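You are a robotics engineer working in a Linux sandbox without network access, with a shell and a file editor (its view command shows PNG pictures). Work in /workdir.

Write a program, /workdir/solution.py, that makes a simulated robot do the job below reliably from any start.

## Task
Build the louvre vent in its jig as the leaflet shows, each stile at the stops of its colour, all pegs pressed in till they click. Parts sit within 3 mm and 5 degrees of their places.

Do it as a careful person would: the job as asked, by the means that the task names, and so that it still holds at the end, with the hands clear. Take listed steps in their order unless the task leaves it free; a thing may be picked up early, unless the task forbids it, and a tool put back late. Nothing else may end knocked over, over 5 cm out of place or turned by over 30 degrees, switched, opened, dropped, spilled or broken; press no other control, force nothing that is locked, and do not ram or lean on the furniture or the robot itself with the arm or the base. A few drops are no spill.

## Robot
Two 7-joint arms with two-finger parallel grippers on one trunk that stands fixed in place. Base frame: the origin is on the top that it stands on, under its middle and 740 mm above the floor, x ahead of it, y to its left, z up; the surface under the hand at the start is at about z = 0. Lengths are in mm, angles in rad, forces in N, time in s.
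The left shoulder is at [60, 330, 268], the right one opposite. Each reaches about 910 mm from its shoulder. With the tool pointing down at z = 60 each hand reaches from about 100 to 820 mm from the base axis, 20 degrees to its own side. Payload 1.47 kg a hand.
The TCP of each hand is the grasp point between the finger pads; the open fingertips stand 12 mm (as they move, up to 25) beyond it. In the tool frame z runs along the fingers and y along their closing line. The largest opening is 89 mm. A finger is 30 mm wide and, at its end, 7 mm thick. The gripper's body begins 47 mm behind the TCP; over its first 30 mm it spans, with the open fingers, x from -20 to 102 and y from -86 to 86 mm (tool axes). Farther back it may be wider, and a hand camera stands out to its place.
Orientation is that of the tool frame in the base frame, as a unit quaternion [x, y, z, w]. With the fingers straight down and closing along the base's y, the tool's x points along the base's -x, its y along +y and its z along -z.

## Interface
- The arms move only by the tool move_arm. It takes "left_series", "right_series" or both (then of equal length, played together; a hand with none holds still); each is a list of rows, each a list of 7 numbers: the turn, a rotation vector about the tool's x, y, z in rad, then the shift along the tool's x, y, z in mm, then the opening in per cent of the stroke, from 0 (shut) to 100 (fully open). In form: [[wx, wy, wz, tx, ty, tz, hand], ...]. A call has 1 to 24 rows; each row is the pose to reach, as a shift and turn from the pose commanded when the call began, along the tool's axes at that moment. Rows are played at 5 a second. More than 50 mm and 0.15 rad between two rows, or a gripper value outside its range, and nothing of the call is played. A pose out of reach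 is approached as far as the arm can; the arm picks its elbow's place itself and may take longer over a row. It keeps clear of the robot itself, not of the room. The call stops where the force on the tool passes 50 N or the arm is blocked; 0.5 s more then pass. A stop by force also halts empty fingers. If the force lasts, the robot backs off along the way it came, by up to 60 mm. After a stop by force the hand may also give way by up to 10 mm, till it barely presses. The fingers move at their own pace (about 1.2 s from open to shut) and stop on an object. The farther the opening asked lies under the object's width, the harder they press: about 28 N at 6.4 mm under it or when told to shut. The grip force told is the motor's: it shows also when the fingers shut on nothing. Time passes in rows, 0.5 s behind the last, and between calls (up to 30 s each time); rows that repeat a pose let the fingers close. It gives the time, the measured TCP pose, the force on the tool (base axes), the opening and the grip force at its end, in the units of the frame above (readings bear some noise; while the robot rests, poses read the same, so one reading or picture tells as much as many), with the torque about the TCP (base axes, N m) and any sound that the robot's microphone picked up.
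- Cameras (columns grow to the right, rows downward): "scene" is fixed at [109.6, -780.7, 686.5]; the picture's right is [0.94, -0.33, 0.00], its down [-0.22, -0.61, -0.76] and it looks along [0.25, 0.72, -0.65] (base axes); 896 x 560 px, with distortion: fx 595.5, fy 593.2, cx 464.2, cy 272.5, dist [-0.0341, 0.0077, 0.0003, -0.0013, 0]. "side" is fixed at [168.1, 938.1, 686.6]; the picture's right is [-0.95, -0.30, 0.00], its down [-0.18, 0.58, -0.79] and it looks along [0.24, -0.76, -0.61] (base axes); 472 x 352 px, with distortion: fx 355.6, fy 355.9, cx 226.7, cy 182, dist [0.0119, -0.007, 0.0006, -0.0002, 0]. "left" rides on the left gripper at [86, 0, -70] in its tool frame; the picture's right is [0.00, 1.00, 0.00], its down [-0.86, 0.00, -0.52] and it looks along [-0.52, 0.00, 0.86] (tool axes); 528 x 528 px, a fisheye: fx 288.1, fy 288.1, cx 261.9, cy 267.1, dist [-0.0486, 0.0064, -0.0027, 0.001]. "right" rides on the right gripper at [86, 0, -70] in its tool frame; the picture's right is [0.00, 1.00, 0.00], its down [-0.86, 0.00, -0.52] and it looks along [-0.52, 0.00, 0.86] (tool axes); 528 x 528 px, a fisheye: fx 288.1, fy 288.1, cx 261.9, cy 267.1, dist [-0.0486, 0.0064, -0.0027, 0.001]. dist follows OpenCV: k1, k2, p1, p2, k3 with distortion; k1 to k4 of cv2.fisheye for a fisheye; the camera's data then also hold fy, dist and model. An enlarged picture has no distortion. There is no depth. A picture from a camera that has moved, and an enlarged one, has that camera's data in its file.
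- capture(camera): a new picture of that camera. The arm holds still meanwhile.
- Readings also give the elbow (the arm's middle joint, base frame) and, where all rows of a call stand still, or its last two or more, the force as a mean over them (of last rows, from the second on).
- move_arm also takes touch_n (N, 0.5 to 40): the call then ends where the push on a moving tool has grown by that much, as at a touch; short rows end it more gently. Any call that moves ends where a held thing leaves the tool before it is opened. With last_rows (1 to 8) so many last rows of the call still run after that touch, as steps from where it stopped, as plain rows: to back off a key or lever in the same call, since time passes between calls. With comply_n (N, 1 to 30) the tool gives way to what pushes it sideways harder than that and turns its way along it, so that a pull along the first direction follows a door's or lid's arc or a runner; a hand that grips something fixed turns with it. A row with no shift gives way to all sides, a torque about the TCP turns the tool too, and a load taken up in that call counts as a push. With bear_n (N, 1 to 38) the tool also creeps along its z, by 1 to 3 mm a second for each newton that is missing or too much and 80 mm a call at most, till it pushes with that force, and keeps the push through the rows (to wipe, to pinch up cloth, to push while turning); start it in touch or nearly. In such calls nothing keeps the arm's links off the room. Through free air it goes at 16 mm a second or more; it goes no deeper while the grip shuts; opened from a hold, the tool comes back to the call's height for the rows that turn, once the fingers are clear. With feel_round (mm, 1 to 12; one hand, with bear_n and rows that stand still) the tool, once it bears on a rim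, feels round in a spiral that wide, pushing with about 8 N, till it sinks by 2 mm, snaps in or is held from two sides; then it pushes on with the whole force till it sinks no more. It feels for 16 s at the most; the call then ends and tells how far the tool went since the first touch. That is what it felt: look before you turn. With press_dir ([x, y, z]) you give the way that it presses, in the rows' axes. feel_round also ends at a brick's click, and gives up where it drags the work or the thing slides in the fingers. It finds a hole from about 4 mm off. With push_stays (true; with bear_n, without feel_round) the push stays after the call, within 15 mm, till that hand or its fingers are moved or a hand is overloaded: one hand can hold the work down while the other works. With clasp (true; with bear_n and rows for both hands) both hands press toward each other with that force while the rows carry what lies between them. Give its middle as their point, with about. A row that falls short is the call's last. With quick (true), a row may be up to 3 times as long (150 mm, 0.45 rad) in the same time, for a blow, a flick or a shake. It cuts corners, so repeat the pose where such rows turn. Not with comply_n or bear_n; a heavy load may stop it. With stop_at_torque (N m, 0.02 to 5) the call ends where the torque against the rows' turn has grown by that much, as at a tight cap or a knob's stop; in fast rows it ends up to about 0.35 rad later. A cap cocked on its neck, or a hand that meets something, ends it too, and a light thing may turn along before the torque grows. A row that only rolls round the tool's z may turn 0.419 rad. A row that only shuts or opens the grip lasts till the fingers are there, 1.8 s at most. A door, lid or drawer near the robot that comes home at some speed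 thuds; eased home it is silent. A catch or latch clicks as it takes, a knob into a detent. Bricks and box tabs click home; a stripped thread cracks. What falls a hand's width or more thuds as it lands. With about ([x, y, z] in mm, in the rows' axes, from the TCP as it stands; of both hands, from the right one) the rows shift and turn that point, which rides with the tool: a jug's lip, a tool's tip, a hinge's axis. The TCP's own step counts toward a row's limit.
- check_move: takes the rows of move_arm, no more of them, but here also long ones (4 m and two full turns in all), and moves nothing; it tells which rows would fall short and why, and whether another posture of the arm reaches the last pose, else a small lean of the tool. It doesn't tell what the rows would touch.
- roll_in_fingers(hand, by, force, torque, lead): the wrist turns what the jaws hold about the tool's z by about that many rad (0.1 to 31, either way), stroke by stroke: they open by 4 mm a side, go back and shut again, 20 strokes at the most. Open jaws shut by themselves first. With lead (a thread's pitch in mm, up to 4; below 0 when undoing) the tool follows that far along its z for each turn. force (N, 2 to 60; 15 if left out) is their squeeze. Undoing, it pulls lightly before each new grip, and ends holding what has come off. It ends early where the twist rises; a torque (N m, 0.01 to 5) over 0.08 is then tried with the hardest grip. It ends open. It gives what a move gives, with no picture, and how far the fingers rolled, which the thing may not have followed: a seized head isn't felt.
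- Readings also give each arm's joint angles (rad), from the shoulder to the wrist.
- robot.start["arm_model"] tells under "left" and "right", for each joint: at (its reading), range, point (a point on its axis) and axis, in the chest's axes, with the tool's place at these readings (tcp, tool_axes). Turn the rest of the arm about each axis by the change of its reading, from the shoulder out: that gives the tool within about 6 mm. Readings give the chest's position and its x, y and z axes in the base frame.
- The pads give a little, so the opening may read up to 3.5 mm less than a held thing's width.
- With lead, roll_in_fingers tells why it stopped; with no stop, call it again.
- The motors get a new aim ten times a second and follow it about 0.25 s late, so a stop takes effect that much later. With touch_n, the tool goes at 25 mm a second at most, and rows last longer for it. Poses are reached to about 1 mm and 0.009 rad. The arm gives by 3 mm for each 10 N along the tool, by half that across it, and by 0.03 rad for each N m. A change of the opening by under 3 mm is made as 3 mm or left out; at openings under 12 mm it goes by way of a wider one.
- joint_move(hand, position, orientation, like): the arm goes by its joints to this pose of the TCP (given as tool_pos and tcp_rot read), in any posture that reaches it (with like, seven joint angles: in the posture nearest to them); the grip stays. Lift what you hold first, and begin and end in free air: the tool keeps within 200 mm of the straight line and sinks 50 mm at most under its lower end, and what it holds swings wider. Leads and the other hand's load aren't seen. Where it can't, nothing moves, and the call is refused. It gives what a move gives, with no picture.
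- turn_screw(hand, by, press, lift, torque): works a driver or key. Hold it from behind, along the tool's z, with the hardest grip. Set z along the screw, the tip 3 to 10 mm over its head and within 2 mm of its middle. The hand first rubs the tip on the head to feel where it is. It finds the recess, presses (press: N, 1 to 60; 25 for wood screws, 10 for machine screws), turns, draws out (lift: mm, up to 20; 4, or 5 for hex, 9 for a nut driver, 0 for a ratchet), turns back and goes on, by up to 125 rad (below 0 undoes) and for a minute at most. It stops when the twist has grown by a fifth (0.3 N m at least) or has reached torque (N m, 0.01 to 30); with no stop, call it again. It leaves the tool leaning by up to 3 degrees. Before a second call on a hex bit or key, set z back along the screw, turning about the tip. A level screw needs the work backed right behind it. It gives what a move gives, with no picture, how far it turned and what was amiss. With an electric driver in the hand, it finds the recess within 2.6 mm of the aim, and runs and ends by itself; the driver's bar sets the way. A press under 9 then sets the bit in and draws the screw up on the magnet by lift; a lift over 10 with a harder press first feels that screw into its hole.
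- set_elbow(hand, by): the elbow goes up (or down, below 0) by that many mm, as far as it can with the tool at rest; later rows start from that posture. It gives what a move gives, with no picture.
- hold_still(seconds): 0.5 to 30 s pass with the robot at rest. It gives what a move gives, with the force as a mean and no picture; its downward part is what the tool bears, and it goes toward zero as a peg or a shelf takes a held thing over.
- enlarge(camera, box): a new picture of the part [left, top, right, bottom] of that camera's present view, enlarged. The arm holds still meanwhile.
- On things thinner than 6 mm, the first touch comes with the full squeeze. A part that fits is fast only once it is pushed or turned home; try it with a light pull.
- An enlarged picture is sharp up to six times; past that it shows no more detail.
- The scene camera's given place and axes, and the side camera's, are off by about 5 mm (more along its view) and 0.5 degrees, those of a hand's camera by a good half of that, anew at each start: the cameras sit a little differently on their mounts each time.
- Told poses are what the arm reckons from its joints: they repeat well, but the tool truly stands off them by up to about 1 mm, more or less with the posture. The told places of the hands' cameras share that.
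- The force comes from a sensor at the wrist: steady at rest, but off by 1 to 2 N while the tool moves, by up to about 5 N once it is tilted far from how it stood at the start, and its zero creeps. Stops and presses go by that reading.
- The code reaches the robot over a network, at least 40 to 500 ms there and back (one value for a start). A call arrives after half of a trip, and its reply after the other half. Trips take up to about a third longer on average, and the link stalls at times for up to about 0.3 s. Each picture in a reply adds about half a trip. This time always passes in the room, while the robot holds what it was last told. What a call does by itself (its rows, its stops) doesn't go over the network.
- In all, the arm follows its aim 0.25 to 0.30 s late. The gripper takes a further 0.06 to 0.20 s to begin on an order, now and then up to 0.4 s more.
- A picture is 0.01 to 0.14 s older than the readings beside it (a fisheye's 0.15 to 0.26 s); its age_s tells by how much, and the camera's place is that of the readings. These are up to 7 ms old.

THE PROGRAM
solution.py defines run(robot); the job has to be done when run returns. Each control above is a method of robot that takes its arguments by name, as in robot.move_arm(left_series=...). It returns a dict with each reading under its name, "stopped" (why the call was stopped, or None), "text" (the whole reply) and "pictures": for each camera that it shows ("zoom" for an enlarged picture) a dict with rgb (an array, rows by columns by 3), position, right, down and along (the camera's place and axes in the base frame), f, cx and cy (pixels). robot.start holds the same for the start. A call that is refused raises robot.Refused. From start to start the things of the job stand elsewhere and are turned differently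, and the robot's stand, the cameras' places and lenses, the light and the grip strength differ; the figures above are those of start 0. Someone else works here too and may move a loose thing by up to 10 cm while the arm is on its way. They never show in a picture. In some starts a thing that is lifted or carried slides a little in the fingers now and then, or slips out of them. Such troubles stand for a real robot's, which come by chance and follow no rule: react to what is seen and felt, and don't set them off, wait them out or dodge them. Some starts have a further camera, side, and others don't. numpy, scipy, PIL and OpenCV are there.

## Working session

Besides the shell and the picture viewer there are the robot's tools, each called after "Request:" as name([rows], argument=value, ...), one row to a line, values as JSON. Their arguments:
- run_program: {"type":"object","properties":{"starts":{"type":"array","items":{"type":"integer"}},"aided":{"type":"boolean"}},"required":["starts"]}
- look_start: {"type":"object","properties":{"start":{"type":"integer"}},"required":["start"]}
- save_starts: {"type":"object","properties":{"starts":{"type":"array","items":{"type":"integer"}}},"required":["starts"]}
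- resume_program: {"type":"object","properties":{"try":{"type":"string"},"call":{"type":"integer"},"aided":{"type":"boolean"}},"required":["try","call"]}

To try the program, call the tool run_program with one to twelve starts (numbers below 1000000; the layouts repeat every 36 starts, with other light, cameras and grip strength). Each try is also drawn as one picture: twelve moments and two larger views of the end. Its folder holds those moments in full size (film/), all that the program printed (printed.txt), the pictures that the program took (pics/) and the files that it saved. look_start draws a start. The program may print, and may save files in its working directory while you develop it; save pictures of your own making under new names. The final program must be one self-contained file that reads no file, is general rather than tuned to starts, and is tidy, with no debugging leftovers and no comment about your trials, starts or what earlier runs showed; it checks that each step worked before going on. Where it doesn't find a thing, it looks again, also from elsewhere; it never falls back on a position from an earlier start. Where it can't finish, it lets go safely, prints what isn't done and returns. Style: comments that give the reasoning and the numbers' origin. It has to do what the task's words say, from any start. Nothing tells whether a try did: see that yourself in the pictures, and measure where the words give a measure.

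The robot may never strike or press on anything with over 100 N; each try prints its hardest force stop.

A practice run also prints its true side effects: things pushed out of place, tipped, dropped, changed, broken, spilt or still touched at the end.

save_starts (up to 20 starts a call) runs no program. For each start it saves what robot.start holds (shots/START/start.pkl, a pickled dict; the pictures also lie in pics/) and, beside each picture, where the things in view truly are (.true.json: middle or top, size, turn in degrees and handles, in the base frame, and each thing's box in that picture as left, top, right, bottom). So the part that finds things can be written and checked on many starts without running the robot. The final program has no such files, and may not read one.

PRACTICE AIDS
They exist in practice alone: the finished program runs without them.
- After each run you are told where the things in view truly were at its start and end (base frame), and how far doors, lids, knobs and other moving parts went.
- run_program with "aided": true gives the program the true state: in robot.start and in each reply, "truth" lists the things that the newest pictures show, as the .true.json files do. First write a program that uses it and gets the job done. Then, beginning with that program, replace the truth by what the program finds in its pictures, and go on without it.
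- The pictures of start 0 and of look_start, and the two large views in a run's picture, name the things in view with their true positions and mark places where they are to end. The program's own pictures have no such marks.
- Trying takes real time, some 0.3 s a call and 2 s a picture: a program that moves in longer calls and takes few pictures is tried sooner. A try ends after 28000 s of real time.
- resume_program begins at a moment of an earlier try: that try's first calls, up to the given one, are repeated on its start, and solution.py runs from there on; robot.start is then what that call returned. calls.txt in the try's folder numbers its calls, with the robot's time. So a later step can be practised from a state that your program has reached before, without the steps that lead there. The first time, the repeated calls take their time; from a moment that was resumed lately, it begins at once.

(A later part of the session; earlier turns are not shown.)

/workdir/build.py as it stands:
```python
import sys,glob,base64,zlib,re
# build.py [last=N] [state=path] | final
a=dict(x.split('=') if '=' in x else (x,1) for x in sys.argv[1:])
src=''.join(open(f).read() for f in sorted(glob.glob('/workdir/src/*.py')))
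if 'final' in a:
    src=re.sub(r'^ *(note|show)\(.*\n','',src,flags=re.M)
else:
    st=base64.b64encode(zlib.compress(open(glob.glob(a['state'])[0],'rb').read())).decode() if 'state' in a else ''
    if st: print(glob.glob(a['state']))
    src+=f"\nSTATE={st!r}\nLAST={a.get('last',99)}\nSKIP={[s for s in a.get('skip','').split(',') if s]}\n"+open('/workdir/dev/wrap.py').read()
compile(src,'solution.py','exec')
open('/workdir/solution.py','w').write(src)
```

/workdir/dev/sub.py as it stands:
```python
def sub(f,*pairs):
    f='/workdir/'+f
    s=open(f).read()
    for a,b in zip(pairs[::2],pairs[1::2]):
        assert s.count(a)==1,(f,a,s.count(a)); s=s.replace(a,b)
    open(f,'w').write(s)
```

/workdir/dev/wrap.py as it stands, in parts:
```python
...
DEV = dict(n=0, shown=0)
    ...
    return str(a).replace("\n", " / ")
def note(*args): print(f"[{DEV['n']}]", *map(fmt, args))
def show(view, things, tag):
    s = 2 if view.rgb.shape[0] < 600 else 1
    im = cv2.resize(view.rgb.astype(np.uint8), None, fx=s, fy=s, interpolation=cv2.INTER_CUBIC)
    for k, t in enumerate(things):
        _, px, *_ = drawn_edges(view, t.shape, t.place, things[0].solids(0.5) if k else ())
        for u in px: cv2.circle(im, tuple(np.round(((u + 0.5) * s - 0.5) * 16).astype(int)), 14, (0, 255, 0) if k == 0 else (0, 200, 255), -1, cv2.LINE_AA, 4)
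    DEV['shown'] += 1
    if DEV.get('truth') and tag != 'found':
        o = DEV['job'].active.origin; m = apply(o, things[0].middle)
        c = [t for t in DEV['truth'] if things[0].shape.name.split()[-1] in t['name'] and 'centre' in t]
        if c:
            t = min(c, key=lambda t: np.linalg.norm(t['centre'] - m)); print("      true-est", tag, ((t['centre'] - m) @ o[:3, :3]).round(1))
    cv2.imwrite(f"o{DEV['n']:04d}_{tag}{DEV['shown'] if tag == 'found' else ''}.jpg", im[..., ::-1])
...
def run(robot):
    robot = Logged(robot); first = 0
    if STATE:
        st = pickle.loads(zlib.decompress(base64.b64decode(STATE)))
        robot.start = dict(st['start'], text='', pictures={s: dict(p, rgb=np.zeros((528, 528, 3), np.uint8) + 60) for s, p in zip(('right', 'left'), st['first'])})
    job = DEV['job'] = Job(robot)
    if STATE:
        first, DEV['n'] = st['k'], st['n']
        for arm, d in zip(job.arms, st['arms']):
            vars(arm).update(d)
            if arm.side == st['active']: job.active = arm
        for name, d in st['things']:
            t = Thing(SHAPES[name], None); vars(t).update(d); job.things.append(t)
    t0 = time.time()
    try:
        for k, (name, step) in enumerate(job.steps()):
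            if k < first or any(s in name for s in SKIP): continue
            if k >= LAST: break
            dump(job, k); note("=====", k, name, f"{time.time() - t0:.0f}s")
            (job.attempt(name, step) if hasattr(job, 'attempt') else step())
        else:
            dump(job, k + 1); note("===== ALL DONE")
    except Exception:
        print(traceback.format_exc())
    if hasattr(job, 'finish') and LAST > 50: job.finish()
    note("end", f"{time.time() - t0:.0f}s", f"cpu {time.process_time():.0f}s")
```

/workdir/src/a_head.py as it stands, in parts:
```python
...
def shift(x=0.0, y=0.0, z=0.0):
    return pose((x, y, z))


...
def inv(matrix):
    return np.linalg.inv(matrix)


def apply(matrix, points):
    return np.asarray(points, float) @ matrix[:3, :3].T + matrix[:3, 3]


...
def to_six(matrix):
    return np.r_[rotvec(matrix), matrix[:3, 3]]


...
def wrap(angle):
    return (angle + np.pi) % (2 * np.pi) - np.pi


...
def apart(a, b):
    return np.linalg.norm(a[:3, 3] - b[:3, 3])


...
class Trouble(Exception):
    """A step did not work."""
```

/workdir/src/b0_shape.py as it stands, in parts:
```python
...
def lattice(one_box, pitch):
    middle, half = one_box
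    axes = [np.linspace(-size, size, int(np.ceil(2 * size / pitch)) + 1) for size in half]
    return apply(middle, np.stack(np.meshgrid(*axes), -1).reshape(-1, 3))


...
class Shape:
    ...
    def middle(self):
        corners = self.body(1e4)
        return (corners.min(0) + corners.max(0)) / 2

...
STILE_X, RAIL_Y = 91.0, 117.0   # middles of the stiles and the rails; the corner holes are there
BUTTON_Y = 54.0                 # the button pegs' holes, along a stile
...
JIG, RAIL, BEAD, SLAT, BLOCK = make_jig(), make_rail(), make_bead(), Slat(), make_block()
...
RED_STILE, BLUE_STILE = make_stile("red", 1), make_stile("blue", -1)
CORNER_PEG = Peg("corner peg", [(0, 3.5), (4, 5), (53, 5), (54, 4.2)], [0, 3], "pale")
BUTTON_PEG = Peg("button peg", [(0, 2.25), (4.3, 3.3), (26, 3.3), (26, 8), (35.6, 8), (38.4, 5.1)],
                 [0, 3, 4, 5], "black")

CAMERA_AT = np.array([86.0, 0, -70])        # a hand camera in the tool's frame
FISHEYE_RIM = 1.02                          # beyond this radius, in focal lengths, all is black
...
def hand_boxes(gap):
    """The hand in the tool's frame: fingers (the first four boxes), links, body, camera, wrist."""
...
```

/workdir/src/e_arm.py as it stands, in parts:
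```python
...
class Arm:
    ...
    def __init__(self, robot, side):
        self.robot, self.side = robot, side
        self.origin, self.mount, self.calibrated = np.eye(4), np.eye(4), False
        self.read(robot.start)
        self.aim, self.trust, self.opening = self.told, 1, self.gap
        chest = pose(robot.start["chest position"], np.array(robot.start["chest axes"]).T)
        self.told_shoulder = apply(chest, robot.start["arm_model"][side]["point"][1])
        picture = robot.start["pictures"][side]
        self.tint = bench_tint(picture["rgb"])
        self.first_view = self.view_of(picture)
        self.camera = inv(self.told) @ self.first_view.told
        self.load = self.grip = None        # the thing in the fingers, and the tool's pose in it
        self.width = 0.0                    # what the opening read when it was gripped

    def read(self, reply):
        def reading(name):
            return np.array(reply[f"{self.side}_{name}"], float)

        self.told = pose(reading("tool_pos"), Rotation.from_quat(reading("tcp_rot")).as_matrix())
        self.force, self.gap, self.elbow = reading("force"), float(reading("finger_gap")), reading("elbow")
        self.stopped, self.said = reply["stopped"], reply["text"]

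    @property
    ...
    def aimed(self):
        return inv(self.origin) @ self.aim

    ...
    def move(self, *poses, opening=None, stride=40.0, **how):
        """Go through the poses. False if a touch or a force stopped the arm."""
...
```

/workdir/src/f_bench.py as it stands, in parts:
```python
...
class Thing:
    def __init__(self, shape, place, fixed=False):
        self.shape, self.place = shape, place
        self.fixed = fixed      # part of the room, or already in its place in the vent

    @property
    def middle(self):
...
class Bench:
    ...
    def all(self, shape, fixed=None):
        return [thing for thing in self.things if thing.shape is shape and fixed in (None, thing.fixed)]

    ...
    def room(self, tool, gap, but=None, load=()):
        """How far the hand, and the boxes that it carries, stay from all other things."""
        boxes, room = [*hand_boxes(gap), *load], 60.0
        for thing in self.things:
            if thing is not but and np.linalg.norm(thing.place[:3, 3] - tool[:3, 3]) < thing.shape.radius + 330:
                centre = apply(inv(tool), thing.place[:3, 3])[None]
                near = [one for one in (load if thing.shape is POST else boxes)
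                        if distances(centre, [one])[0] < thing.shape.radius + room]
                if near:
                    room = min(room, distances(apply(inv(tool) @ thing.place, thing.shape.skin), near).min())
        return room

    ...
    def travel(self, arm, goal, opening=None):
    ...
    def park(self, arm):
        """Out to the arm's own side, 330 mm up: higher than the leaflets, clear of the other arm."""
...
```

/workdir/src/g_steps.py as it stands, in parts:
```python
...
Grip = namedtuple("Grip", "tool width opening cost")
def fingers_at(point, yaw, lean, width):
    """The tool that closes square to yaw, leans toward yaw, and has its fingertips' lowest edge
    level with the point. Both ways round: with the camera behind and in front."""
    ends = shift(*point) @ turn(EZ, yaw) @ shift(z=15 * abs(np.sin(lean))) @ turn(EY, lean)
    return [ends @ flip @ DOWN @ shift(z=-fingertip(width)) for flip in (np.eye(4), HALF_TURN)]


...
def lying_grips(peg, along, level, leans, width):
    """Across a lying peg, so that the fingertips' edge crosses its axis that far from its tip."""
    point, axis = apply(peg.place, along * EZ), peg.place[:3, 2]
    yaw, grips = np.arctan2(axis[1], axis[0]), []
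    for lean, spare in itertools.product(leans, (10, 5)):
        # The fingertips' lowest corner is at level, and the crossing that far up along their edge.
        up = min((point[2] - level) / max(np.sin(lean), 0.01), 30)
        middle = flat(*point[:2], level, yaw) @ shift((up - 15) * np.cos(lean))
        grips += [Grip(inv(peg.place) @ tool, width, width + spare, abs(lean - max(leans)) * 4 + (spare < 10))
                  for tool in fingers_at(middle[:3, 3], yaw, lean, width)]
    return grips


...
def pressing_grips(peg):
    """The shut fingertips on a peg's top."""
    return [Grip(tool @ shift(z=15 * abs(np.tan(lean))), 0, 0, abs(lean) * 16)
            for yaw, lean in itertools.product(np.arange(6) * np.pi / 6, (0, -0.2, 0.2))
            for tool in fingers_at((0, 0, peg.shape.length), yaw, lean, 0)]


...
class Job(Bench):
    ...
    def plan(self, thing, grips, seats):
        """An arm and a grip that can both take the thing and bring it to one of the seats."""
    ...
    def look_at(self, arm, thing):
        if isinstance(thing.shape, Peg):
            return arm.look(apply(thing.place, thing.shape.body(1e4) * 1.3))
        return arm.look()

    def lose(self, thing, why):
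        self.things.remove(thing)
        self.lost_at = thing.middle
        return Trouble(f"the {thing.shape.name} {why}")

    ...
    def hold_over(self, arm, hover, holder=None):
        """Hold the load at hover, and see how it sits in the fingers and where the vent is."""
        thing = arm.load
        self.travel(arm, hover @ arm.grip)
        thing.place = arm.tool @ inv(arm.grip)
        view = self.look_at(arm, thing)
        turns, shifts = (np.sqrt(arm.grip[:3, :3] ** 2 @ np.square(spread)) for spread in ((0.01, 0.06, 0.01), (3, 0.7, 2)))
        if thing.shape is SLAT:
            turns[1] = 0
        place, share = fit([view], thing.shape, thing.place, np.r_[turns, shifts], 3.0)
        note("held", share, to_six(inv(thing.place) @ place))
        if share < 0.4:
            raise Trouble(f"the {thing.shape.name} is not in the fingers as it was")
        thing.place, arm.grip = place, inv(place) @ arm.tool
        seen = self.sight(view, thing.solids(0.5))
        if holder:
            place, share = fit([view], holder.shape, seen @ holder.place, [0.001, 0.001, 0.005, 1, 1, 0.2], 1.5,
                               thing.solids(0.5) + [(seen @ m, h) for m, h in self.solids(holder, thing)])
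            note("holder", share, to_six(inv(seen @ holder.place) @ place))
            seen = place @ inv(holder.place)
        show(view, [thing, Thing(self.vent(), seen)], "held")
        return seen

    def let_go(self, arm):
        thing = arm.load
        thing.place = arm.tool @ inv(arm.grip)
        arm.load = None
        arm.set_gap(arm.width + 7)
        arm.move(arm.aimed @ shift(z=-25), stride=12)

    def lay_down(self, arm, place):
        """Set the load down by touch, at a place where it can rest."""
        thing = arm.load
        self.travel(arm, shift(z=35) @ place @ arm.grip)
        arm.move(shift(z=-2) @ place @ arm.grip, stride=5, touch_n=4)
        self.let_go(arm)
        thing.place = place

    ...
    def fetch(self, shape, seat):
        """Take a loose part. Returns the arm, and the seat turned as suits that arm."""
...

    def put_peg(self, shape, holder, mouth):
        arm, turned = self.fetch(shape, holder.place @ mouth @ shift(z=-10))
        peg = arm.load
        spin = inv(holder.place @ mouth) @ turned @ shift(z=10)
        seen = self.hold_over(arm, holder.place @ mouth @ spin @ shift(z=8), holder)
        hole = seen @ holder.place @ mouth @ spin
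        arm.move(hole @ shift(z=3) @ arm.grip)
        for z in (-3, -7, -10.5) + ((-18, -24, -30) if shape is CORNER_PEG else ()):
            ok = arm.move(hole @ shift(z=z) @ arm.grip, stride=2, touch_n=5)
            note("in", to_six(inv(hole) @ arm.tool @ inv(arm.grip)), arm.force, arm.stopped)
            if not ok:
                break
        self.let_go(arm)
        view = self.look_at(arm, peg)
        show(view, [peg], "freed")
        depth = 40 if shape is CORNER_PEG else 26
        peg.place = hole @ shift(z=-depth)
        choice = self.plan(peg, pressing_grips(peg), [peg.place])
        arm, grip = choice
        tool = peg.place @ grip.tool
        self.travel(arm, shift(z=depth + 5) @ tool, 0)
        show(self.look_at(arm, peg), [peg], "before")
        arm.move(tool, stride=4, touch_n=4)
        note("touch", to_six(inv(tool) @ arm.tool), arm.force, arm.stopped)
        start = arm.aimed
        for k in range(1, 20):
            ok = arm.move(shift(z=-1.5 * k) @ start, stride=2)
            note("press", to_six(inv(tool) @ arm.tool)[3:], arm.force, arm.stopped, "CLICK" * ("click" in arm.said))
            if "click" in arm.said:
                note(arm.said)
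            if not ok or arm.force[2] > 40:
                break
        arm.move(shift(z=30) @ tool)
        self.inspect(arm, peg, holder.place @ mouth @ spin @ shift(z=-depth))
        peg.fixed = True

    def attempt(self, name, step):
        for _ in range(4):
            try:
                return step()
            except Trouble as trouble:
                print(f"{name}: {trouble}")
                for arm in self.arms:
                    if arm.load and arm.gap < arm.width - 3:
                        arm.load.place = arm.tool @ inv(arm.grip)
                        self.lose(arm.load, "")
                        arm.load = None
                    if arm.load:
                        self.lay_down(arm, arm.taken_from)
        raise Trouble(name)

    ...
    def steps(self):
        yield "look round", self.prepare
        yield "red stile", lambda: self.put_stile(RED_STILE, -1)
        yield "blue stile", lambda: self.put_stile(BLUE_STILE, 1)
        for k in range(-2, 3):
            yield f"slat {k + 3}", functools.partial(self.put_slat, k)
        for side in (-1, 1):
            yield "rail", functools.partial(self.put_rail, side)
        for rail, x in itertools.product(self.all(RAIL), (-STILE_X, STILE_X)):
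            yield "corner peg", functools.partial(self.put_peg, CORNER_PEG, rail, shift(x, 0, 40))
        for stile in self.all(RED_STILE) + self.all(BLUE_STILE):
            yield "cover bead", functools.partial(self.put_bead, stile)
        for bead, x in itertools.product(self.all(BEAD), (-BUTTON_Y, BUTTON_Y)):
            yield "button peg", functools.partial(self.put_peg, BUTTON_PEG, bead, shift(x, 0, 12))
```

View /tmp/a.png

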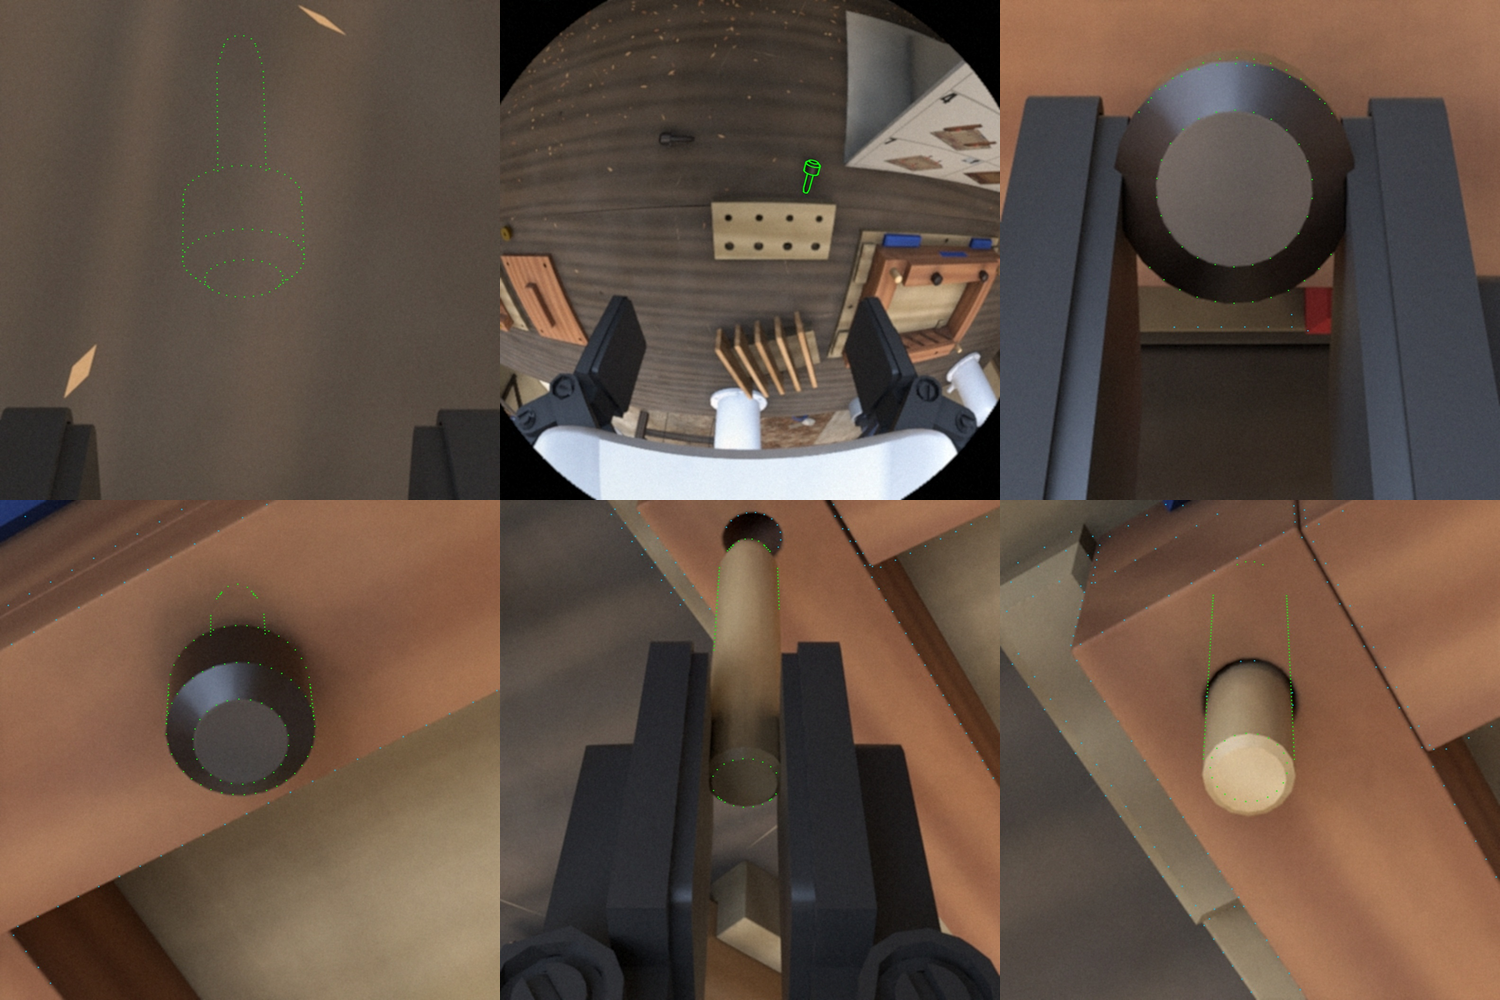

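```bash
cd /workdir; python3 - <<'E'
import sys; sys.path.insert(0,'dev')
from sub import sub
sub('src/e_arm.py','''        self.stopped, self.said = reply["stopped"], reply["text"]
''','''        self.stopped = reply["stopped"]
        self.clicks += any(sound in str(reply.get("heard")) for sound in ("snap", "click"))
''','''        self.read(robot.start)
''','''        self.clicks = 0
        self.read(robot.start)
''')
sub('src/f_bench.py','''        boxes, room = [*hand_boxes(gap), *load], 60.0
''','''        boxes = [*hand_boxes(gap), *load]
        # Only the fingers may come down to the bench itself.
        room = min(60, *((tool @ middle)[2, 3] - np.abs((tool @ middle)[2, :3]) @ half for middle, half in boxes[4:]))
''','''        self.fixed = fixed      # part of the room, or already in its place in the vent
''','''        self.fixed = fixed      # part of the room, or already in its place in the vent
        self.clicked = False
''')
s=open('src/g_steps.py').read()
a=s.index('    def put_peg('); b=s.index('    def attempt(')
s=s[:a]+'''    def put_peg(self, shape, holder, mouth):
        """Stand a peg in its hole, as deep as the fingers let it go."""
        arm, turned = self.fetch(shape, holder.place @ mouth @ shift(z=-10))
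        peg, clicks = arm.load, arm.clicks
        mouth = inv(holder.place) @ turned @ shift(z=10)
        for feel in (False, True, True):
            hole = self.hold_over(arm, holder.place @ mouth @ shift(z=8), holder) @ holder.place @ mouth
            fingers = np.vstack([lattice(one, 1e4) for one in hand_boxes(arm.gap)[:2]])
            depth = min(apply(arm.grip, fingers)[:, 2].min() - 1.5, PEG_DEPTH[shape] - 11)
            arm.move(hole @ shift(z=3) @ arm.grip)
            arm.move(hole @ shift(z=-depth) @ arm.grip, stride=3, touch_n=5)
            note("in", depth, to_six(inv(hole) @ arm.tool @ inv(arm.grip)), arm.force)
            if feel and (inv(hole) @ arm.tool @ inv(arm.grip))[2, 3] > 2 - min(depth, 24):
                arm.move(*[arm.aimed] * 3, bear_n=8, feel_round=3, press_dir=(-arm.aimed[2, :3]).tolist())
                note("felt", to_six(inv(hole) @ arm.tool @ inv(arm.grip)), arm.force)
                arm.move(arm.tool)
            if (inv(hole) @ arm.tool @ inv(arm.grip))[2, 3] < 3 - min(depth, 25):
                break
            arm.move(shift(z=8 + depth) @ arm.tool, stride=8)
        else:
            raise Trouble(f"the {shape.name} does not go into its hole")
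        self.let_go(arm)
        peg.place = holder.place @ mouth @ shift(z=-depth)
        peg.fixed, peg.clicked = True, arm.clicks > clicks
        show(self.look_at(arm, peg), [peg], "freed")

    def press_peg(self, shape, holder, mouth):
        """Press a peg with the shut fingertips until it clicks."""
        seat = holder.place @ mouth @ shift(z=-PEG_DEPTH[shape])
        if not any(apart(peg.place, seat) < 30 for peg in self.all(shape, True)):
            self.put_peg(shape, holder, mouth)
        peg = min(self.all(shape, True), key=lambda peg: apart(peg.place, seat))
        if peg.clicked:
            return
        choice = self.plan(peg, pressing_grips(peg), [seat])
        if choice is None:
            raise Trouble(f"no hand can press the {shape.name}")
        arm, grip = choice
        home = shift(z=seat[2, 3] - peg.place[2, 3]) @ peg.place @ grip.tool
        clicks = arm.clicks
        self.travel(arm, shift(z=22) @ home, 0)
        arm.move(shift(z=-3) @ home, stride=5, touch_n=3)
        note("touch", to_six(inv(home) @ arm.tool), arm.force)
        for force in (22, 38):
            if arm.stopped or force > 22:
                arm.move(*[arm.aimed] * 10, bear_n=force, comply_n=1)
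                note("press", to_six(inv(home) @ arm.tool), arm.force, arm.clicks - clicks)
            proud = arm.tool[2, 3] - home[2, 3]
            if arm.clicks > clicks or not -2 < proud < 10.5:
                break
        arm.move(shift(z=25) @ home)
        peg.place, peg.clicked = shift(z=max(proud, 0)) @ seat, arm.clicks > clicks
        if not peg.clicked:
            if proud < -2:
                raise self.lose(peg, "is not in its hole")
            peg.fixed = proud < 10.5
            raise Trouble(f"the {shape.name} did not click")

'''+s[b:]
a=s.index('        for rail, x in itertools')
s=s[:a]+'''        for step, rail, x in itertools.product((self.put_peg, self.press_peg), self.all(RAIL), (-STILE_X, STILE_X)):
            yield "corner peg", functools.partial(step, CORNER_PEG, rail, shift(x, 0, 40))
        for stile in self.all(RED_STILE) + self.all(BLUE_STILE):
            yield "cover bead", functools.partial(self.put_bead, stile)
        for step, bead, x in itertools.product((self.put_peg, self.press_peg), self.all(BEAD), (-BUTTON_Y, BUTTON_Y)):
            yield "button peg", functools.partial(step, BUTTON_PEG, bead, shift(x, 0, 12))

    def finish(self):
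        for arm in self.arms:
            self.park(arm)
'''
open('src/g_steps.py','w').write(s)
sub('src/g_steps.py','''        grips += [Grip(inv(peg.place) @ tool, width, width + spare, abs(lean - max(leans)) * 4 + (spare < 10))
                  for tool in fingers_at(middle[:3, 3], yaw, lean, width)]
''','''        tool = fingers_at(middle[:3, 3], yaw, lean, width)[0]
        grips.append(Grip(inv(peg.place) @ tool, width, width + spare, abs(lean - max(leans)) * 4 + (spare < 10)))
''','''                        self.lay_down(arm, arm.taken_from)
''','''                        arm.move(shift(z=50) @ arm.aimed)
                        self.lay_down(arm, arm.taken_from, 75)
''','''    def lay_down(self, arm, place):''','''    def lay_down(self, arm, place, hover=35):''','''shift(z=35) @ place @ arm.grip)''','''shift(z=hover) @ place @ arm.grip)''',
'''        if share < 0.4:
            raise Trouble(f"the {thing.shape.name} is not in the fingers as it was")''','''        if share < (0.6 if thing.shape is SLAT else 0.4):
            raise Trouble(f"the {thing.shape.name} is not in the fingers as it was")''')
sub('src/b0_shape.py','''CAMERA_AT = ''','''PEG_DEPTH = {CORNER_PEG: 36.0, BUTTON_PEG: 26.0}       # how deep a peg is in once it has clicked

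CAMERA_AT = ''')
sub('dev/wrap.py','''def note(*args): print(f"[{DEV['n']}]", *map(fmt, args))''','''NOTES = open("notes.txt", "w")
import builtins
def note(*args): builtins.print(f"[{DEV['n']}]", *map(fmt, args), file=NOTES, flush=True)
def print(*args, file=None, **kw):
    if file: return builtins.print(*args, file=file, **kw)
    note("!!", *args); builtins.print(f"[{DEV['n']}]", *args)''',
'''print("      true-est", tag, ((t['middle']'''.replace("'middle'","'centre'"),'''np.linalg.norm(t['centre'] - m) < 25 and note("      true-est", tag, ((t['centre']''',
'''note("end", f"{time.time() - t0:.0f}s", f"cpu {time.process_time():.0f}s")''','''print("end", k, name, f"{time.time() - t0:.0f}s", f"cpu {time.process_time():.0f}s")''',
'''        print(traceback.format_exc())''','''        print(traceback.format_exc()[-500:])''')
E
python3 build.py
```

```text
(no output)
```

Request:
run_program(starts=[1,2,5], aided=true)

```text
start 1: the program ran to its end; ended at 629 s after 405 calls; force stops 0; side effects: none; picture: runs/014_start1/film.png
truly, at the start (base frame, mm): red-marked stile middle [319.0, -197.0, 20.0], turned -4.0 degrees; lapped rail middle [286.0, -345.0, 20.0], turned 94.0 degrees; cover bead middle [503.0, 403.0, 6.0], turned -2.0 degrees; blue-marked stile middle [347.0, -257.0, 20.0], turned -1.0 degrees; lapped rail middle [408.0, -412.0, 20.0], turned -93.0 degrees; cover bead middle [271.0, 523.0, 6.0], turned -49.0 degrees; louvre slat middle [320.0, 340.0, 30.0], turned 76.0 degrees; louvre slat middle [320.0, 310.0, 30.0], turned 76.0 degrees; louvre slat middle [320.0, 280.0, 30.0], turned 76.0 degrees; louvre slat middle [320.0, 250.0, 30.0], turned 76.0 degrees; louvre slat middle [320.0, 220.0, 30.0], turned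 76.0 degrees; corner peg middle [472.0, 331.0, 35.0], turned -90.0 degrees; button peg middle [661.0, 226.0, 6.0], turned -37.0 degrees; corner peg middle [472.0, 297.0, 35.0], turned -90.0 degrees; button peg middle [562.0, 325.0, 6.0], turned -41.0 degrees; corner peg middle [472.0, 263.0, 35.0], turned -90.0 degrees
truly, at the end (base frame, mm): red-marked stile middle [274.0, 15.0, 32.0], turned -90.0 degrees; lapped rail middle [365.0, -102.0, 32.0], turned 90.0 degrees; cover bead middle [275.0, 15.0, 58.0], turned -90.0 degrees; blue-marked stile middle [456.0, 15.0, 32.0], turned -90.0 degrees; lapped rail middle [364.0, 133.0, 32.0], turned -90.0 degrees; cover bead middle [457.0, 16.0, 58.0], turned -89.0 degrees; louvre slat middle [366.0, -57.0, 33.0], turned 90.0 degrees; louvre slat middle [366.0, -21.0, 33.0], turned 90.0 degrees; louvre slat middle [365.0, 15.0, 33.0], turned 90.0 degrees; louvre slat middle [365.0, 51.0, 33.0], turned 90.0 degrees; louvre slat middle [366.0, 87.0, 33.0], turned 90.0 degrees; corner peg middle [273.0, 132.0, 43.0], turned -120.0 degrees; button peg middle [661.0, 226.0, 6.0], turned -37.0 degrees; corner peg middle [455.0, 132.0, 43.0], turned -119.0 degrees; button peg middle [459.0, -38.0, 69.0], turned 124.0 degrees; corner peg middle [456.0, -102.0, 43.0], turned -150.0 degrees
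[153] slat 4: the slat is not where it was seen
[177] slat 5: the slat is not where it was seen
[223] rail: the rail did not come between the fingers
[396] button peg: the button peg is not where it was seen
[401] button peg: no hand can get at the button peg
[404] button peg: no hand can get at the button peg
[404] button peg: no hand can get at the button peg
[404] Traceback (most recent call last):
  File "solution.py", line 1603, in run
    (job.attempt(name, step) if hasattr(job, 'attempt') else step())
     ~~~~~~~~~~~^^^^^^^^^^^^
  File "solution.py", line 1494, in attempt
    raise Trouble(name)
<run_path>.Trouble: button peg

[405] end 21 button peg 730s cpu 55s

start 2: the program ran to its end; ended at 800 s after 431 calls; force stops 0; side effects: none; picture: runs/014_start2/film.png
truly, at the start (base frame, mm): red-marked stile middle [330.0, -199.0, 20.0], turned 1.0 degrees; lapped rail middle [438.0, -358.0, 20.0], turned -88.0 degrees; cover bead middle [373.0, 414.0, 6.0], turned 4.0 degrees; blue-marked stile middle [308.0, -280.0, 20.0], turned -1.0 degrees; lapped rail middle [334.0, -436.0, 20.0], turned -90.0 degrees; cover bead middle [180.0, 499.0, 6.0], turned -113.0 degrees; louvre slat middle [255.0, 330.0, 30.0], turned 88.0 degrees; louvre slat middle [262.0, 301.0, 30.0], turned 88.0 degrees; louvre slat middle [269.0, 271.0, 30.0], turned 88.0 degrees; louvre slat middle [275.0, 242.0, 30.0], turned 88.0 degrees; louvre slat middle [282.0, 213.0, 30.0], turned 88.0 degrees; corner peg middle [472.0, 331.0, 35.0], turned -90.0 degrees; button peg middle [384.0, 290.0, 6.0], turned -149.0 degrees; corner peg middle [472.0, 297.0, 35.0], turned -90.0 degrees; button peg middle [575.0, 204.0, 6.0], turned -28.0 degrees; corner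 peg middle [472.0, 263.0, 35.0], turned -90.0 degrees
truly, at the end (base frame, mm): red-marked stile middle [274.0, 15.0, 32.0], turned -90.0 degrees; lapped rail middle [365.0, -102.0, 32.0], turned -90.0 degrees; cover bead middle [275.0, 14.0, 58.0], turned -91.0 degrees; blue-marked stile middle [456.0, 15.0, 32.0], turned -90.0 degrees; lapped rail middle [365.0, 132.0, 32.0], turned -90.0 degrees; cover bead middle [457.0, 14.0, 58.0], turned 90.0 degrees; louvre slat middle [366.0, -58.0, 33.0], turned 90.0 degrees; louvre slat middle [365.0, -22.0, 33.0], turned 90.0 degrees; louvre slat middle [366.0, 14.0, 33.0], turned 90.0 degrees; louvre slat middle [366.0, 50.0, 33.0], turned 90.0 degrees; louvre slat middle [366.0, 86.0, 33.0], turned 90.0 degrees; corner peg middle [456.0, 132.0, 43.0], turned -125.0 degrees; button peg middle [274.0, 69.0, 71.0], turned -12.0 degrees; corner peg middle [274.0, 131.0, 43.0], turned -103.0 degrees; button peg middle [275.0, -39.0, 69.0], turned -13.0 degrees; corner peg middle [456.0, -102.0, 43.0], turned -150.0 degrees
[98] slat 1: the slat did not come between the fingers
[124] slat 2: the slat did not come between the fingers
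[150] slat 3: the slat did not come between the fingers
[176] slat 4: the slat did not come between the fingers
[200] slat 5: the slat is not where it was seen
[427] button peg: the button peg is not where it was seen
[430] button peg: no hand can get at the button peg
[430] button peg: no hand can get at the button peg
[430] button peg: no hand can get at the button peg
[430] Traceback (most recent call last):
  File "solution.py", line 1603, in run
    (job.attempt(name, step) if hasattr(job, 'attempt') else step())
     ~~~~~~~~~~~^^^^^^^^^^^^
  File "solution.py", line 1494, in attempt
    raise Trouble(name)
<run_path>.Trouble: button peg

[431] end 22 button peg 955s cpu 61s

start 5: the program ran to its end; ended at 649 s after 475 calls; force stops 0; side effects: none; picture: runs/014_start5/film.png
truly, at the start (base frame, mm): red-marked stile middle [413.0, -178.0, 20.0], turned 4.0 degrees; lapped rail middle [343.0, -316.0, 20.0], turned -91.0 degrees; cover bead middle [401.0, 426.0, 6.0], turned 2.0 degrees; blue-marked stile middle [408.0, -262.0, 20.0], turned -1.0 degrees; lapped rail middle [275.0, -418.0, 20.0], turned 74.0 degrees; cover bead middle [437.0, 506.0, 6.0], turned -169.0 degrees; louvre slat middle [253.0, 329.0, 30.0], turned 75.0 degrees; louvre slat middle [253.0, 299.0, 30.0], turned 75.0 degrees; louvre slat middle [253.0, 269.0, 30.0], turned 75.0 degrees; louvre slat middle [253.0, 239.0, 30.0], turned 75.0 degrees; louvre slat middle [253.0, 209.0, 30.0], turned 75.0 degrees; corner peg middle [417.0, 304.0, 35.0], turned -88.0 degrees; button peg middle [585.0, 323.0, 6.0], turned 61.0 degrees; corner peg middle [418.0, 270.0, 35.0], turned -88.0 degrees; button peg middle [639.0, 297.0, 6.0], turned -19.0 degrees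; corner peg middle [420.0, 236.0, 35.0], turned -88.0 degrees
truly, at the end (base frame, mm): red-marked stile middle [274.0, 15.0, 32.0], turned -90.0 degrees; lapped rail middle [365.0, -102.0, 32.0], turned -90.0 degrees; cover bead middle [273.0, 15.0, 58.0], turned -90.0 degrees; blue-marked stile middle [456.0, 15.0, 32.0], turned -90.0 degrees; lapped rail middle [365.0, 132.0, 32.0], turned 90.0 degrees; cover bead middle [456.0, 14.0, 58.0], turned 90.0 degrees; louvre slat middle [366.0, -57.0, 33.0], turned 90.0 degrees; louvre slat middle [364.0, -21.0, 33.0], turned 90.0 degrees; louvre slat middle [366.0, 15.0, 33.0], turned 90.0 degrees; louvre slat middle [366.0, 51.0, 33.0], turned 90.0 degrees; louvre slat middle [364.0, 87.0, 33.0], turned 90.0 degrees; corner peg middle [274.0, -102.0, 43.0], turned -146.0 degrees; button peg middle [456.0, 70.0, 71.0], turned 87.0 degrees; corner peg middle [456.0, -102.0, 43.0], turned -147.0 degrees; button peg middle [274.0, -39.0, 71.0], turned 121.0 degrees; corner peg middle [274.0, 132.0, 43.0], turned -121.0 degrees
[169] slat 5: the slat is not in the fingers as it was
[215] rail: the rail does not go into its seat
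[464] button peg: the button peg is not where it was seen
[468] button peg: no button peg was found
[471] button peg: no button peg was found
[474] button peg: no button peg was found
[474] Traceback (most recent call last):
  File "solution.py", line 1603, in run
    (job.attempt(name, step) if hasattr(job, 'attempt') else step())
     ~~~~~~~~~~~^^^^^^^^^^^^
  File "solution.py", line 1494, in attempt
    raise Trouble(name)
<run_path>.Trouble: button peg

[475] end 23 button peg 866s cpu 62s
```

```bash
cd /workdir; for s in 1 2 5; do echo == $s; grep -E ' (in|felt|touch|press) <| in [0-9]' runs/014_start$s/notes.txt | cut -c1-110; done | awk '{print}' | sed 's/ \+/ /g' | head -90
```

```text
== 1
[68] in <[ 0.1 -0.2 0.1] [ 0.3 0.2 -0.1]> [-2.1 2. 5.2]
[86] in <[-0. -0.1 0.3] [-0.3 0.3 -0.2]> [-1.2 -1.6 4.2]
[106] in <[ 0. 0.1 -0.2] [ 0.8 0. -0.3]> [ 1.3 -2.9 2.2]
[123] in <[0.5 0.5 0.1] [ 1.2 1.8 50.9]> [-0.1 2.2 2.4]
[128] in <[ 0.2 -0.6 -0. ] [-0.3 0. 1.2]> [-1.6 -1.7 8.1]
[145] in <[ 0.2 -0.1 -0. ] [0.2 0.3 0.2]> [-1.1 -2.3 4.9]
[169] in <[0.1 0.1 0. ] [-0.2 -0.3 0.7]> [ 0.1 -2.7 5.7]
[194] in <[ 0.3 0.1 -0.2] [-0.3 0.1 0.6]> [ 0.9 -3.1 4.8]
[213] in <[ 0.1 0.1 -0. ] [ 0. -0. 0.3]> [-0.9 -0.4 5.3]
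[239] in <[ 0. 0.1 -0.2] [-0.8 -0.3 -0.7]> [-1.4 -1.8 4.3]
[257] in 25.00 <[ 0.2 -0.1 0.1] [ 0.4 -0.4 -24.3]> [-0.4 1.2 3.9]
[273] in 25.00 <[ 0.2 -0.2 0.1] [ 0.4 0.1 -24.3]> [-0.3 0.3 2.1]
[289] in 25.00 <[ 0.2 0.1 -0. ] [ 0. 0.2 -24. ]> [-0.8 0.7 3.7]
[305] in 25.00 <[ 0.2 0.1 -0.1] [ -0. 0.1 -24. ]> [-0.7 0.8 3.5]
[312] touch <[ 0. 0. -0.] [-0.4 0.4 -9.7]> [0. 0.1 0. ]
[313] press <[ 0.5 0.6 -0.2] [1.6 0.2 0.5]> [-1.2 2.3 22.4] 1
[319] touch <[0.2 0.4 0. ] [ 1.5 0.4 -9.7]> [0.3 0. 0.3]
[320] press <[-0.1 0.3 0.1] [2.8 0.6 1.2]> [-0.3 -0.7 20.9] 1
[326] touch <[ 0.3 -0.1 -0.1] [ -1.2 0.6 -10.9]> [0. 0. 0.2]
[327] press <[ 0.5 0.2 -0.1] [ 0.1 -2. -1.8]> [-0.3 0.2 20.6] 1
[332] touch <[-0.3 0.1 0.1] [ -0.5 -0.5 -11.4]> [0. 0. 0.1]
[333] press <[ 0.6 0.2 -0. ] [-0.4 -3.2 0.1]> [-0.3 1.5 21.3] 1
[348] in <[0.1 0.2 0.1] [-0.3 -0.4 0.2]> [-1.1 -0.4 3.5]
[366] in <[-0.3 0.1 0.1] [-0.7 -0.9 0.4]> [-0.8 0.2 2.4]
[383] in 11.16 <[ 0.1 -0.2 0.1] [ 0. 0.5 -11.4]> [0.2 0.1 0.3]
== 2
[68] in <[0.1 0.1 0.1] [0.3 0.4 0.2]> [-2.1 2.2 6.1]
[86] in <[ 0.1 0.1 -0.1] [0.9 0.5 2.9]> [-0.2 -0.9 -1.5]
[114] in <[-0.1 0.6 -0.1] [0.9 0.1 0.5]> [-2.2 -6.8 7.8]
[140] in <[ 0. -0.1 0.2] [ 0.3 0.3 -0.4]> [-2.6 -4.9 6.4]
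[166] in <[0.3 0. 0.1] [ 0.6 0.7 -1. ]> [-2.1 -2.8 7. ]
[192] in <[-0.1 -0.1 -0.1] [-0. 0.3 0. ]> [-3.2 -6.3 8.2]
[216] in <[ 0.1 -0. -0. ] [-0.1 0.7 -0.1]> [-2.8 -5.1 9.2]
[233] in <[ 0.5 -0.1 -0. ] [0.5 0.4 1.9]> [-0.7 -1.1 0.4]
[250] in <[ 0.1 -0.1 0.2] [-0.5 1.9 14.7]> [-0.9 -0.1 0.9]
[255] in <[0. 0.6 0.1] [ 0.1 0.4 -0.5]> [-0.9 0. 3. ]
[273] in 25.00 <[-0.2 -0.3 0.2] [ 0.5 -0. -23.7]> [ 0.3 -0.4 2.7]
[290] in 25.00 <[ 0.2 -0. -0.2] [ 0.1 0.8 -25.6]> [-0.1 -1. 0.5]
[306] in 25.00 <[0. 0.2 0.3] [ -0.1 -0.6 -24.4]> [-0.2 -0.7 1.8]
[322] in 25.00 <[-0.1 -0.3 -0. ] [ 0.2 0.1 -24.1]> [-1.2 -0.7 3.9]
[329] touch <[-0.2 -0.1 -0. ] [ 0.2 -0.1 -10.3]> [ 0.3 -1.2 0. ]
[330] press <[ 0. 0.5 -0.2] [0.8 0.9 0.1]> [-1.4 0.9 21.3] 1
[337] touch <[-0.3 0. -0.1] [ -0.4 -0.1 -11.5]> [-0.1 -0.2 0.8]
[338] press <[ 0.2 0.6 -0.1] [ 1. -0.4 -1.6]> [-1.8 -1.1 22.3] 1
[343] touch <[0.2 0.2 0.2] [ 0.1 0.6 -11.7]> [-0.4 0. 0.6]
[344] press <[-1.1 0.5 0. ] [ 2.8 0.9 -0.3]> [-1.1 -1.3 22. ] 1
[350] touch <[-0. -0.1 -0.1] [ 0.2 -0.3 -10.9]> [ 0.3 -1.1 -0.1]
[351] press <[-0.3 0.4 -0.1] [-0.1 0.3 -0.5]> [-1. -0.1 22. ] 1
[365] in <[-0.1 -0.5 0.1] [0.7 0.6 0.6]> [-0.6 -1.1 2.2]
[384] in <[ 0.2 -0.4 0.2] [ 1. -0.1 0.3]> [-0.5 -0.9 4.3]
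[401] in 10.62 <[ 0.3 0.1 -0.1] [ -0.5 -0.1 -10.7]> [ 0.3 -1.2 0.5]
[420] in 9.14 <[-0. 0.1 -0. ] [-0.1 -0.1 -9.3]> [ 0.1 -1.8 0.6]
== 5
[63] in <[-0.1 -0.2 0.2] [ 0.5 0.2 -0.2]> [-1.9 2.2 6.1]
[81] in <[-0.1 -0.3 -0.1] [ 0.2 0.6 -0.6]> [-1.6 -1.2 3.8]
[98] in <[-0.1 -0. -0.2] [0.6 0.5 0.1]> [ 0. -3.9 5.8]
[115] in <[ 0.3 -0. -0.2] [0.7 0.4 0.4]> [1.1 1.7 0.7]
[132] in <[-0.2 0. -0. ] [ 0.6 0.1 -1. ]> [ 0.2 -0.7 1.2]
[149] in <[-0.1 -0.2 -0.2] [-0.2 0.1 -0. ]> [-0.8 -3.4 5.3]
[166] in <[ 0.2 -0.5 0.3] [ 0.5 1.3 11.7]> [ 1.8 2.3 -0.8]
[187] in <[ 0.5 0.3 -0.1] [ 0.8 1. -0.5]> [-1. -1.1 7.9]
[204] in <[ 0.2 -0.8 -0.1] [ 3.2 0.8 13.8]> [-0.5 0.4 1.6]
[209] in <[0. 0.1 0.2] [-2.1 1.7 19.4]> [ 0. 0. -1.1]
[214] in <[-0.1 -0.3 0.3] [-0.6 1.2 19.6]> [-1.8 0.6 -0.7]
[233] in <[-0. 0.2 -0.2] [0.6 0.9 2.4]> [-0.7 -0.7 0.3]
[250] in <[ 0.2 -0.2 0.1] [-0.7 0. -1.4]> [-1.1 0.3 1.3]
[268] in 25.00 <[ 0.1 -0.3 -0.1] [ 0.3 -0. -24.9]> [ 0. -0.2 1.1]
[284] in 25.00 <[-0.2 0.3 -0. ] [ -0. -0.4 -24.7]> [ 0. -1.1 0.6]
[301] in 25.00 <[ 0. 0.1 -0. ] [ -0.2 -0.2 -24.7]> [ 0.2 -0.2 1.4]
[317] in 25.00 <[-0. -0.2 -0. ] [ 0.4 -0.4 -24.5]> [-0.3 -0.8 -0.2]
[324] touch <[-0.2 -0.1 0. ] [ 0.6 -0.1 -8.6]> [-0.1 -0.6 -0.1]
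[325] press <[0.4 0. 0. ] [ 1.4 -2.5 2.3]> [-2.1 -0.3 22. ] 1
[330] touch <[ 0.1 -0.1 -0.1] [ 1.2 -0.4 -9.4]> [-0.2 -0.7 -0.3]
[331] press <[ 0.1 -0.6 -0. ] [ 3.2 -1. 1.6]> [-0.9 0. 21. ] 1
[337] touch <[-0. -0.1 -0.1] [ -0.7 -0.4 -10.8]> [0.6 0.1 0. ]
[338] press <[ 0.7 0.2 -0.1] [-0.5 -2. -0.5]> [-0.8 0.3 20.6] 1
[343] touch <[-0.3 0.2 -0.1] [-0.3 -1.2 -6.9]> [0.4 0.3 0.2]
[344] press <[ 0.1 -0.1 -0.2] [ 0.5 -2.1 -0.7]> [-1.4 -0.6 21. ] 1
[359] in <[ 0. -0. -0.3] [0.6 0.5 0.4]> [-0.9 0.5 3.8]
[376] in <[-0. -0.4 0.1] [ 0.1 0.5 -0.5]> [-0.6 0.3 2. ]
[402] in 9.35 <[0. 0.1 0.1] [ 0. -0. -9.5]> [-0.2 -0.5 -0.7]
[425] in 9.96 <[ 0.3 0. -0.1] [ 0.2 -0.1 -9.8]> [-0.1 -0.6 -0.2]
[449] in 8.75 <[-0.1 0.1 -0.2] [ 0.4 0. -8.8]> [-0.4 -0.4 -0.4]
```

```bash
cd /workdir; grep -B5 'slat .: the slat\|rail: the' runs/014_start1/notes.txt runs/014_start2/notes.txt runs/014_start5/notes.txt -h | cut -c1-120 | sed 's/ \+/ /g' | grep -v ===== | head -64
```

```text
[149] inspect slat 0.80 <[-0.5 -0. 0.1] [-0.7 0.2 -0.7]> 1.21
[151] take <[-180. 0. 0.] [-12. 0. 26.8]> (8, 14, np.float64(1.0))
[153] confirm slat left 0.42 <[ 2.2 0. -2.4] [-1. 3. 1.1]>
[153] true-est take [ 1.3 -8.7 -1.2]
[153] !! slat 4: the slat is not where it was seen
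--
[173] inspect slat 0.93 <[-0.3 -0. -0.1] [ 0.5 0.2 -0.5]> 0.84
[175] take <[-180. 0. 0.] [-12. 0. 26.8]> (8, 18, np.float64(0.0))
[177] confirm slat left 0.39 <[-0.5 0. -1.1] [-0.8 0.9 0.8]>
[177] true-est take [ 2. -6.8 -1.2]
[177] !! slat 5: the slat is not where it was seen
--
[217] inspect rail 0.88 <[ 0.2 -0.3 -0.1] [0.4 0.1 0.4]> 1.05
[219] take <[ 0. 180. 0.] [-0. 0. 51.7]> (30, 44, np.float64(0.0))
[221] confirm rail right 0.94 <[ 0.1 0. -0.2] [-1. -0. 0.7]>
[221] true-est take [-1.1 0. -1. ]
[223] !! rail: the rail did not come between the fingers
--
[92] take <[-180. 0. 0.] [-12. 0. 26.8]> (8, 14, np.float64(1.0))
[95] confirm slat right 0.82 <[ 0.9 0. -0.2] [-0.9 -0.3 0.4]>
[95] true-est take [-1. 3.6 1.2]
[97] confirm slat right 0.39 <[0.4 0. 0.5] [ 0.1 -0.3 0.4]>
[97] true-est take [-1.1 2.9 0.8]
[98] !! slat 1: the slat did not come between the fingers
--
[118] inspect slat 0.86 <[-0.3 0. 0.2] [ 0.3 -0. -1.4]> 1.46
[120] take <[-180. 0. 0.] [-12. 0. 26.8]> (8, 14, np.float64(1.0))
[122] confirm slat right 0.63 <[ 0.2 -0. -0.3] [-3. 1. -2.]>
[122] true-est take [ 1.4 -2.9 3.1]
[124] !! slat 2: the slat did not come between the fingers
--
[144] inspect slat 0.93 <[-0.1 0. -0.1] [ 0.4 -0.2 -0.9]> 0.98
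[146] take <[-180. 0. 0.] [-12. 0. 26.8]> (8, 14, np.float64(1.0))
[148] confirm slat right 0.62 <[-0.3 -0. -0.4] [-2. 0.5 -3.2]>
[148] true-est take [ 1.1 -4.7 4.9]
[150] !! slat 3: the slat did not come between the fingers
--
[170] inspect slat 0.92 <[-0.1 -0. -0.2] [ 0.4 -0.2 -0.9]> 1.11
[172] take <[-180. 0. 0.] [-12. 0. 26.8]> (8, 14, np.float64(1.0))
[174] confirm slat right 0.50 <[-0.1 -0. -0.6] [-2.9 0. -1.9]>
[174] true-est take [ 2.7 -5.1 3.1]
[176] !! slat 4: the slat did not come between the fingers
--
[196] inspect slat 0.91 <[ 0. 0. -0.2] [-0.3 0. -0.7]> 0.87
[198] take <[-180. 0. 0.] [-12. 0. 26.8]> (8, 18, np.float64(0.0))
[200] confirm slat right 0.35 <[1.6 0. 0.3] [-0.7 0.4 0.3]>
[200] true-est take [ 1.2 -6.6 1.6]
[200] !! slat 5: the slat is not where it was seen
--
[164] held 0.71 <[-0.5 -0. -0.7] [ 0.3 1.9 -0.1]>
[164] sight 0.72 <[-0.5 0.1 -0. ] [ 0.5 -1.2 0.5]>
[164] true-est held [ 0.6 -0.6 -0.1]
[166] in <[ 0.2 -0.5 0.3] [ 0.5 1.3 11.7]> [ 1.8 2.3 -0.8]
[169] held 0.42 <[-0.1 -0. 0.8] [ 0.5 0.4 -4. ]>
[169] !! slat 5: the slat is not in the fingers as it was
--
[209] in <[0. 0.1 0.2] [-2.1 1.7 19.4]> [ 0. 0. -1.1]
[212] held 0.50 <[-0.2 0.3 0.4] [0.7 0.3 1.9]>
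[212] sight 0.70 <[-0.4 0.3 0.2] [0.1 0.2 0.2]>
[212] true-est held [ 2. 1.1 -10.7]
[214] in <[-0.1 -0.3 0.3] [-0.6 1.2 19.6]> [-1.8 0.6 -0.7]
[215] !! rail: the rail does not go into its seat
```

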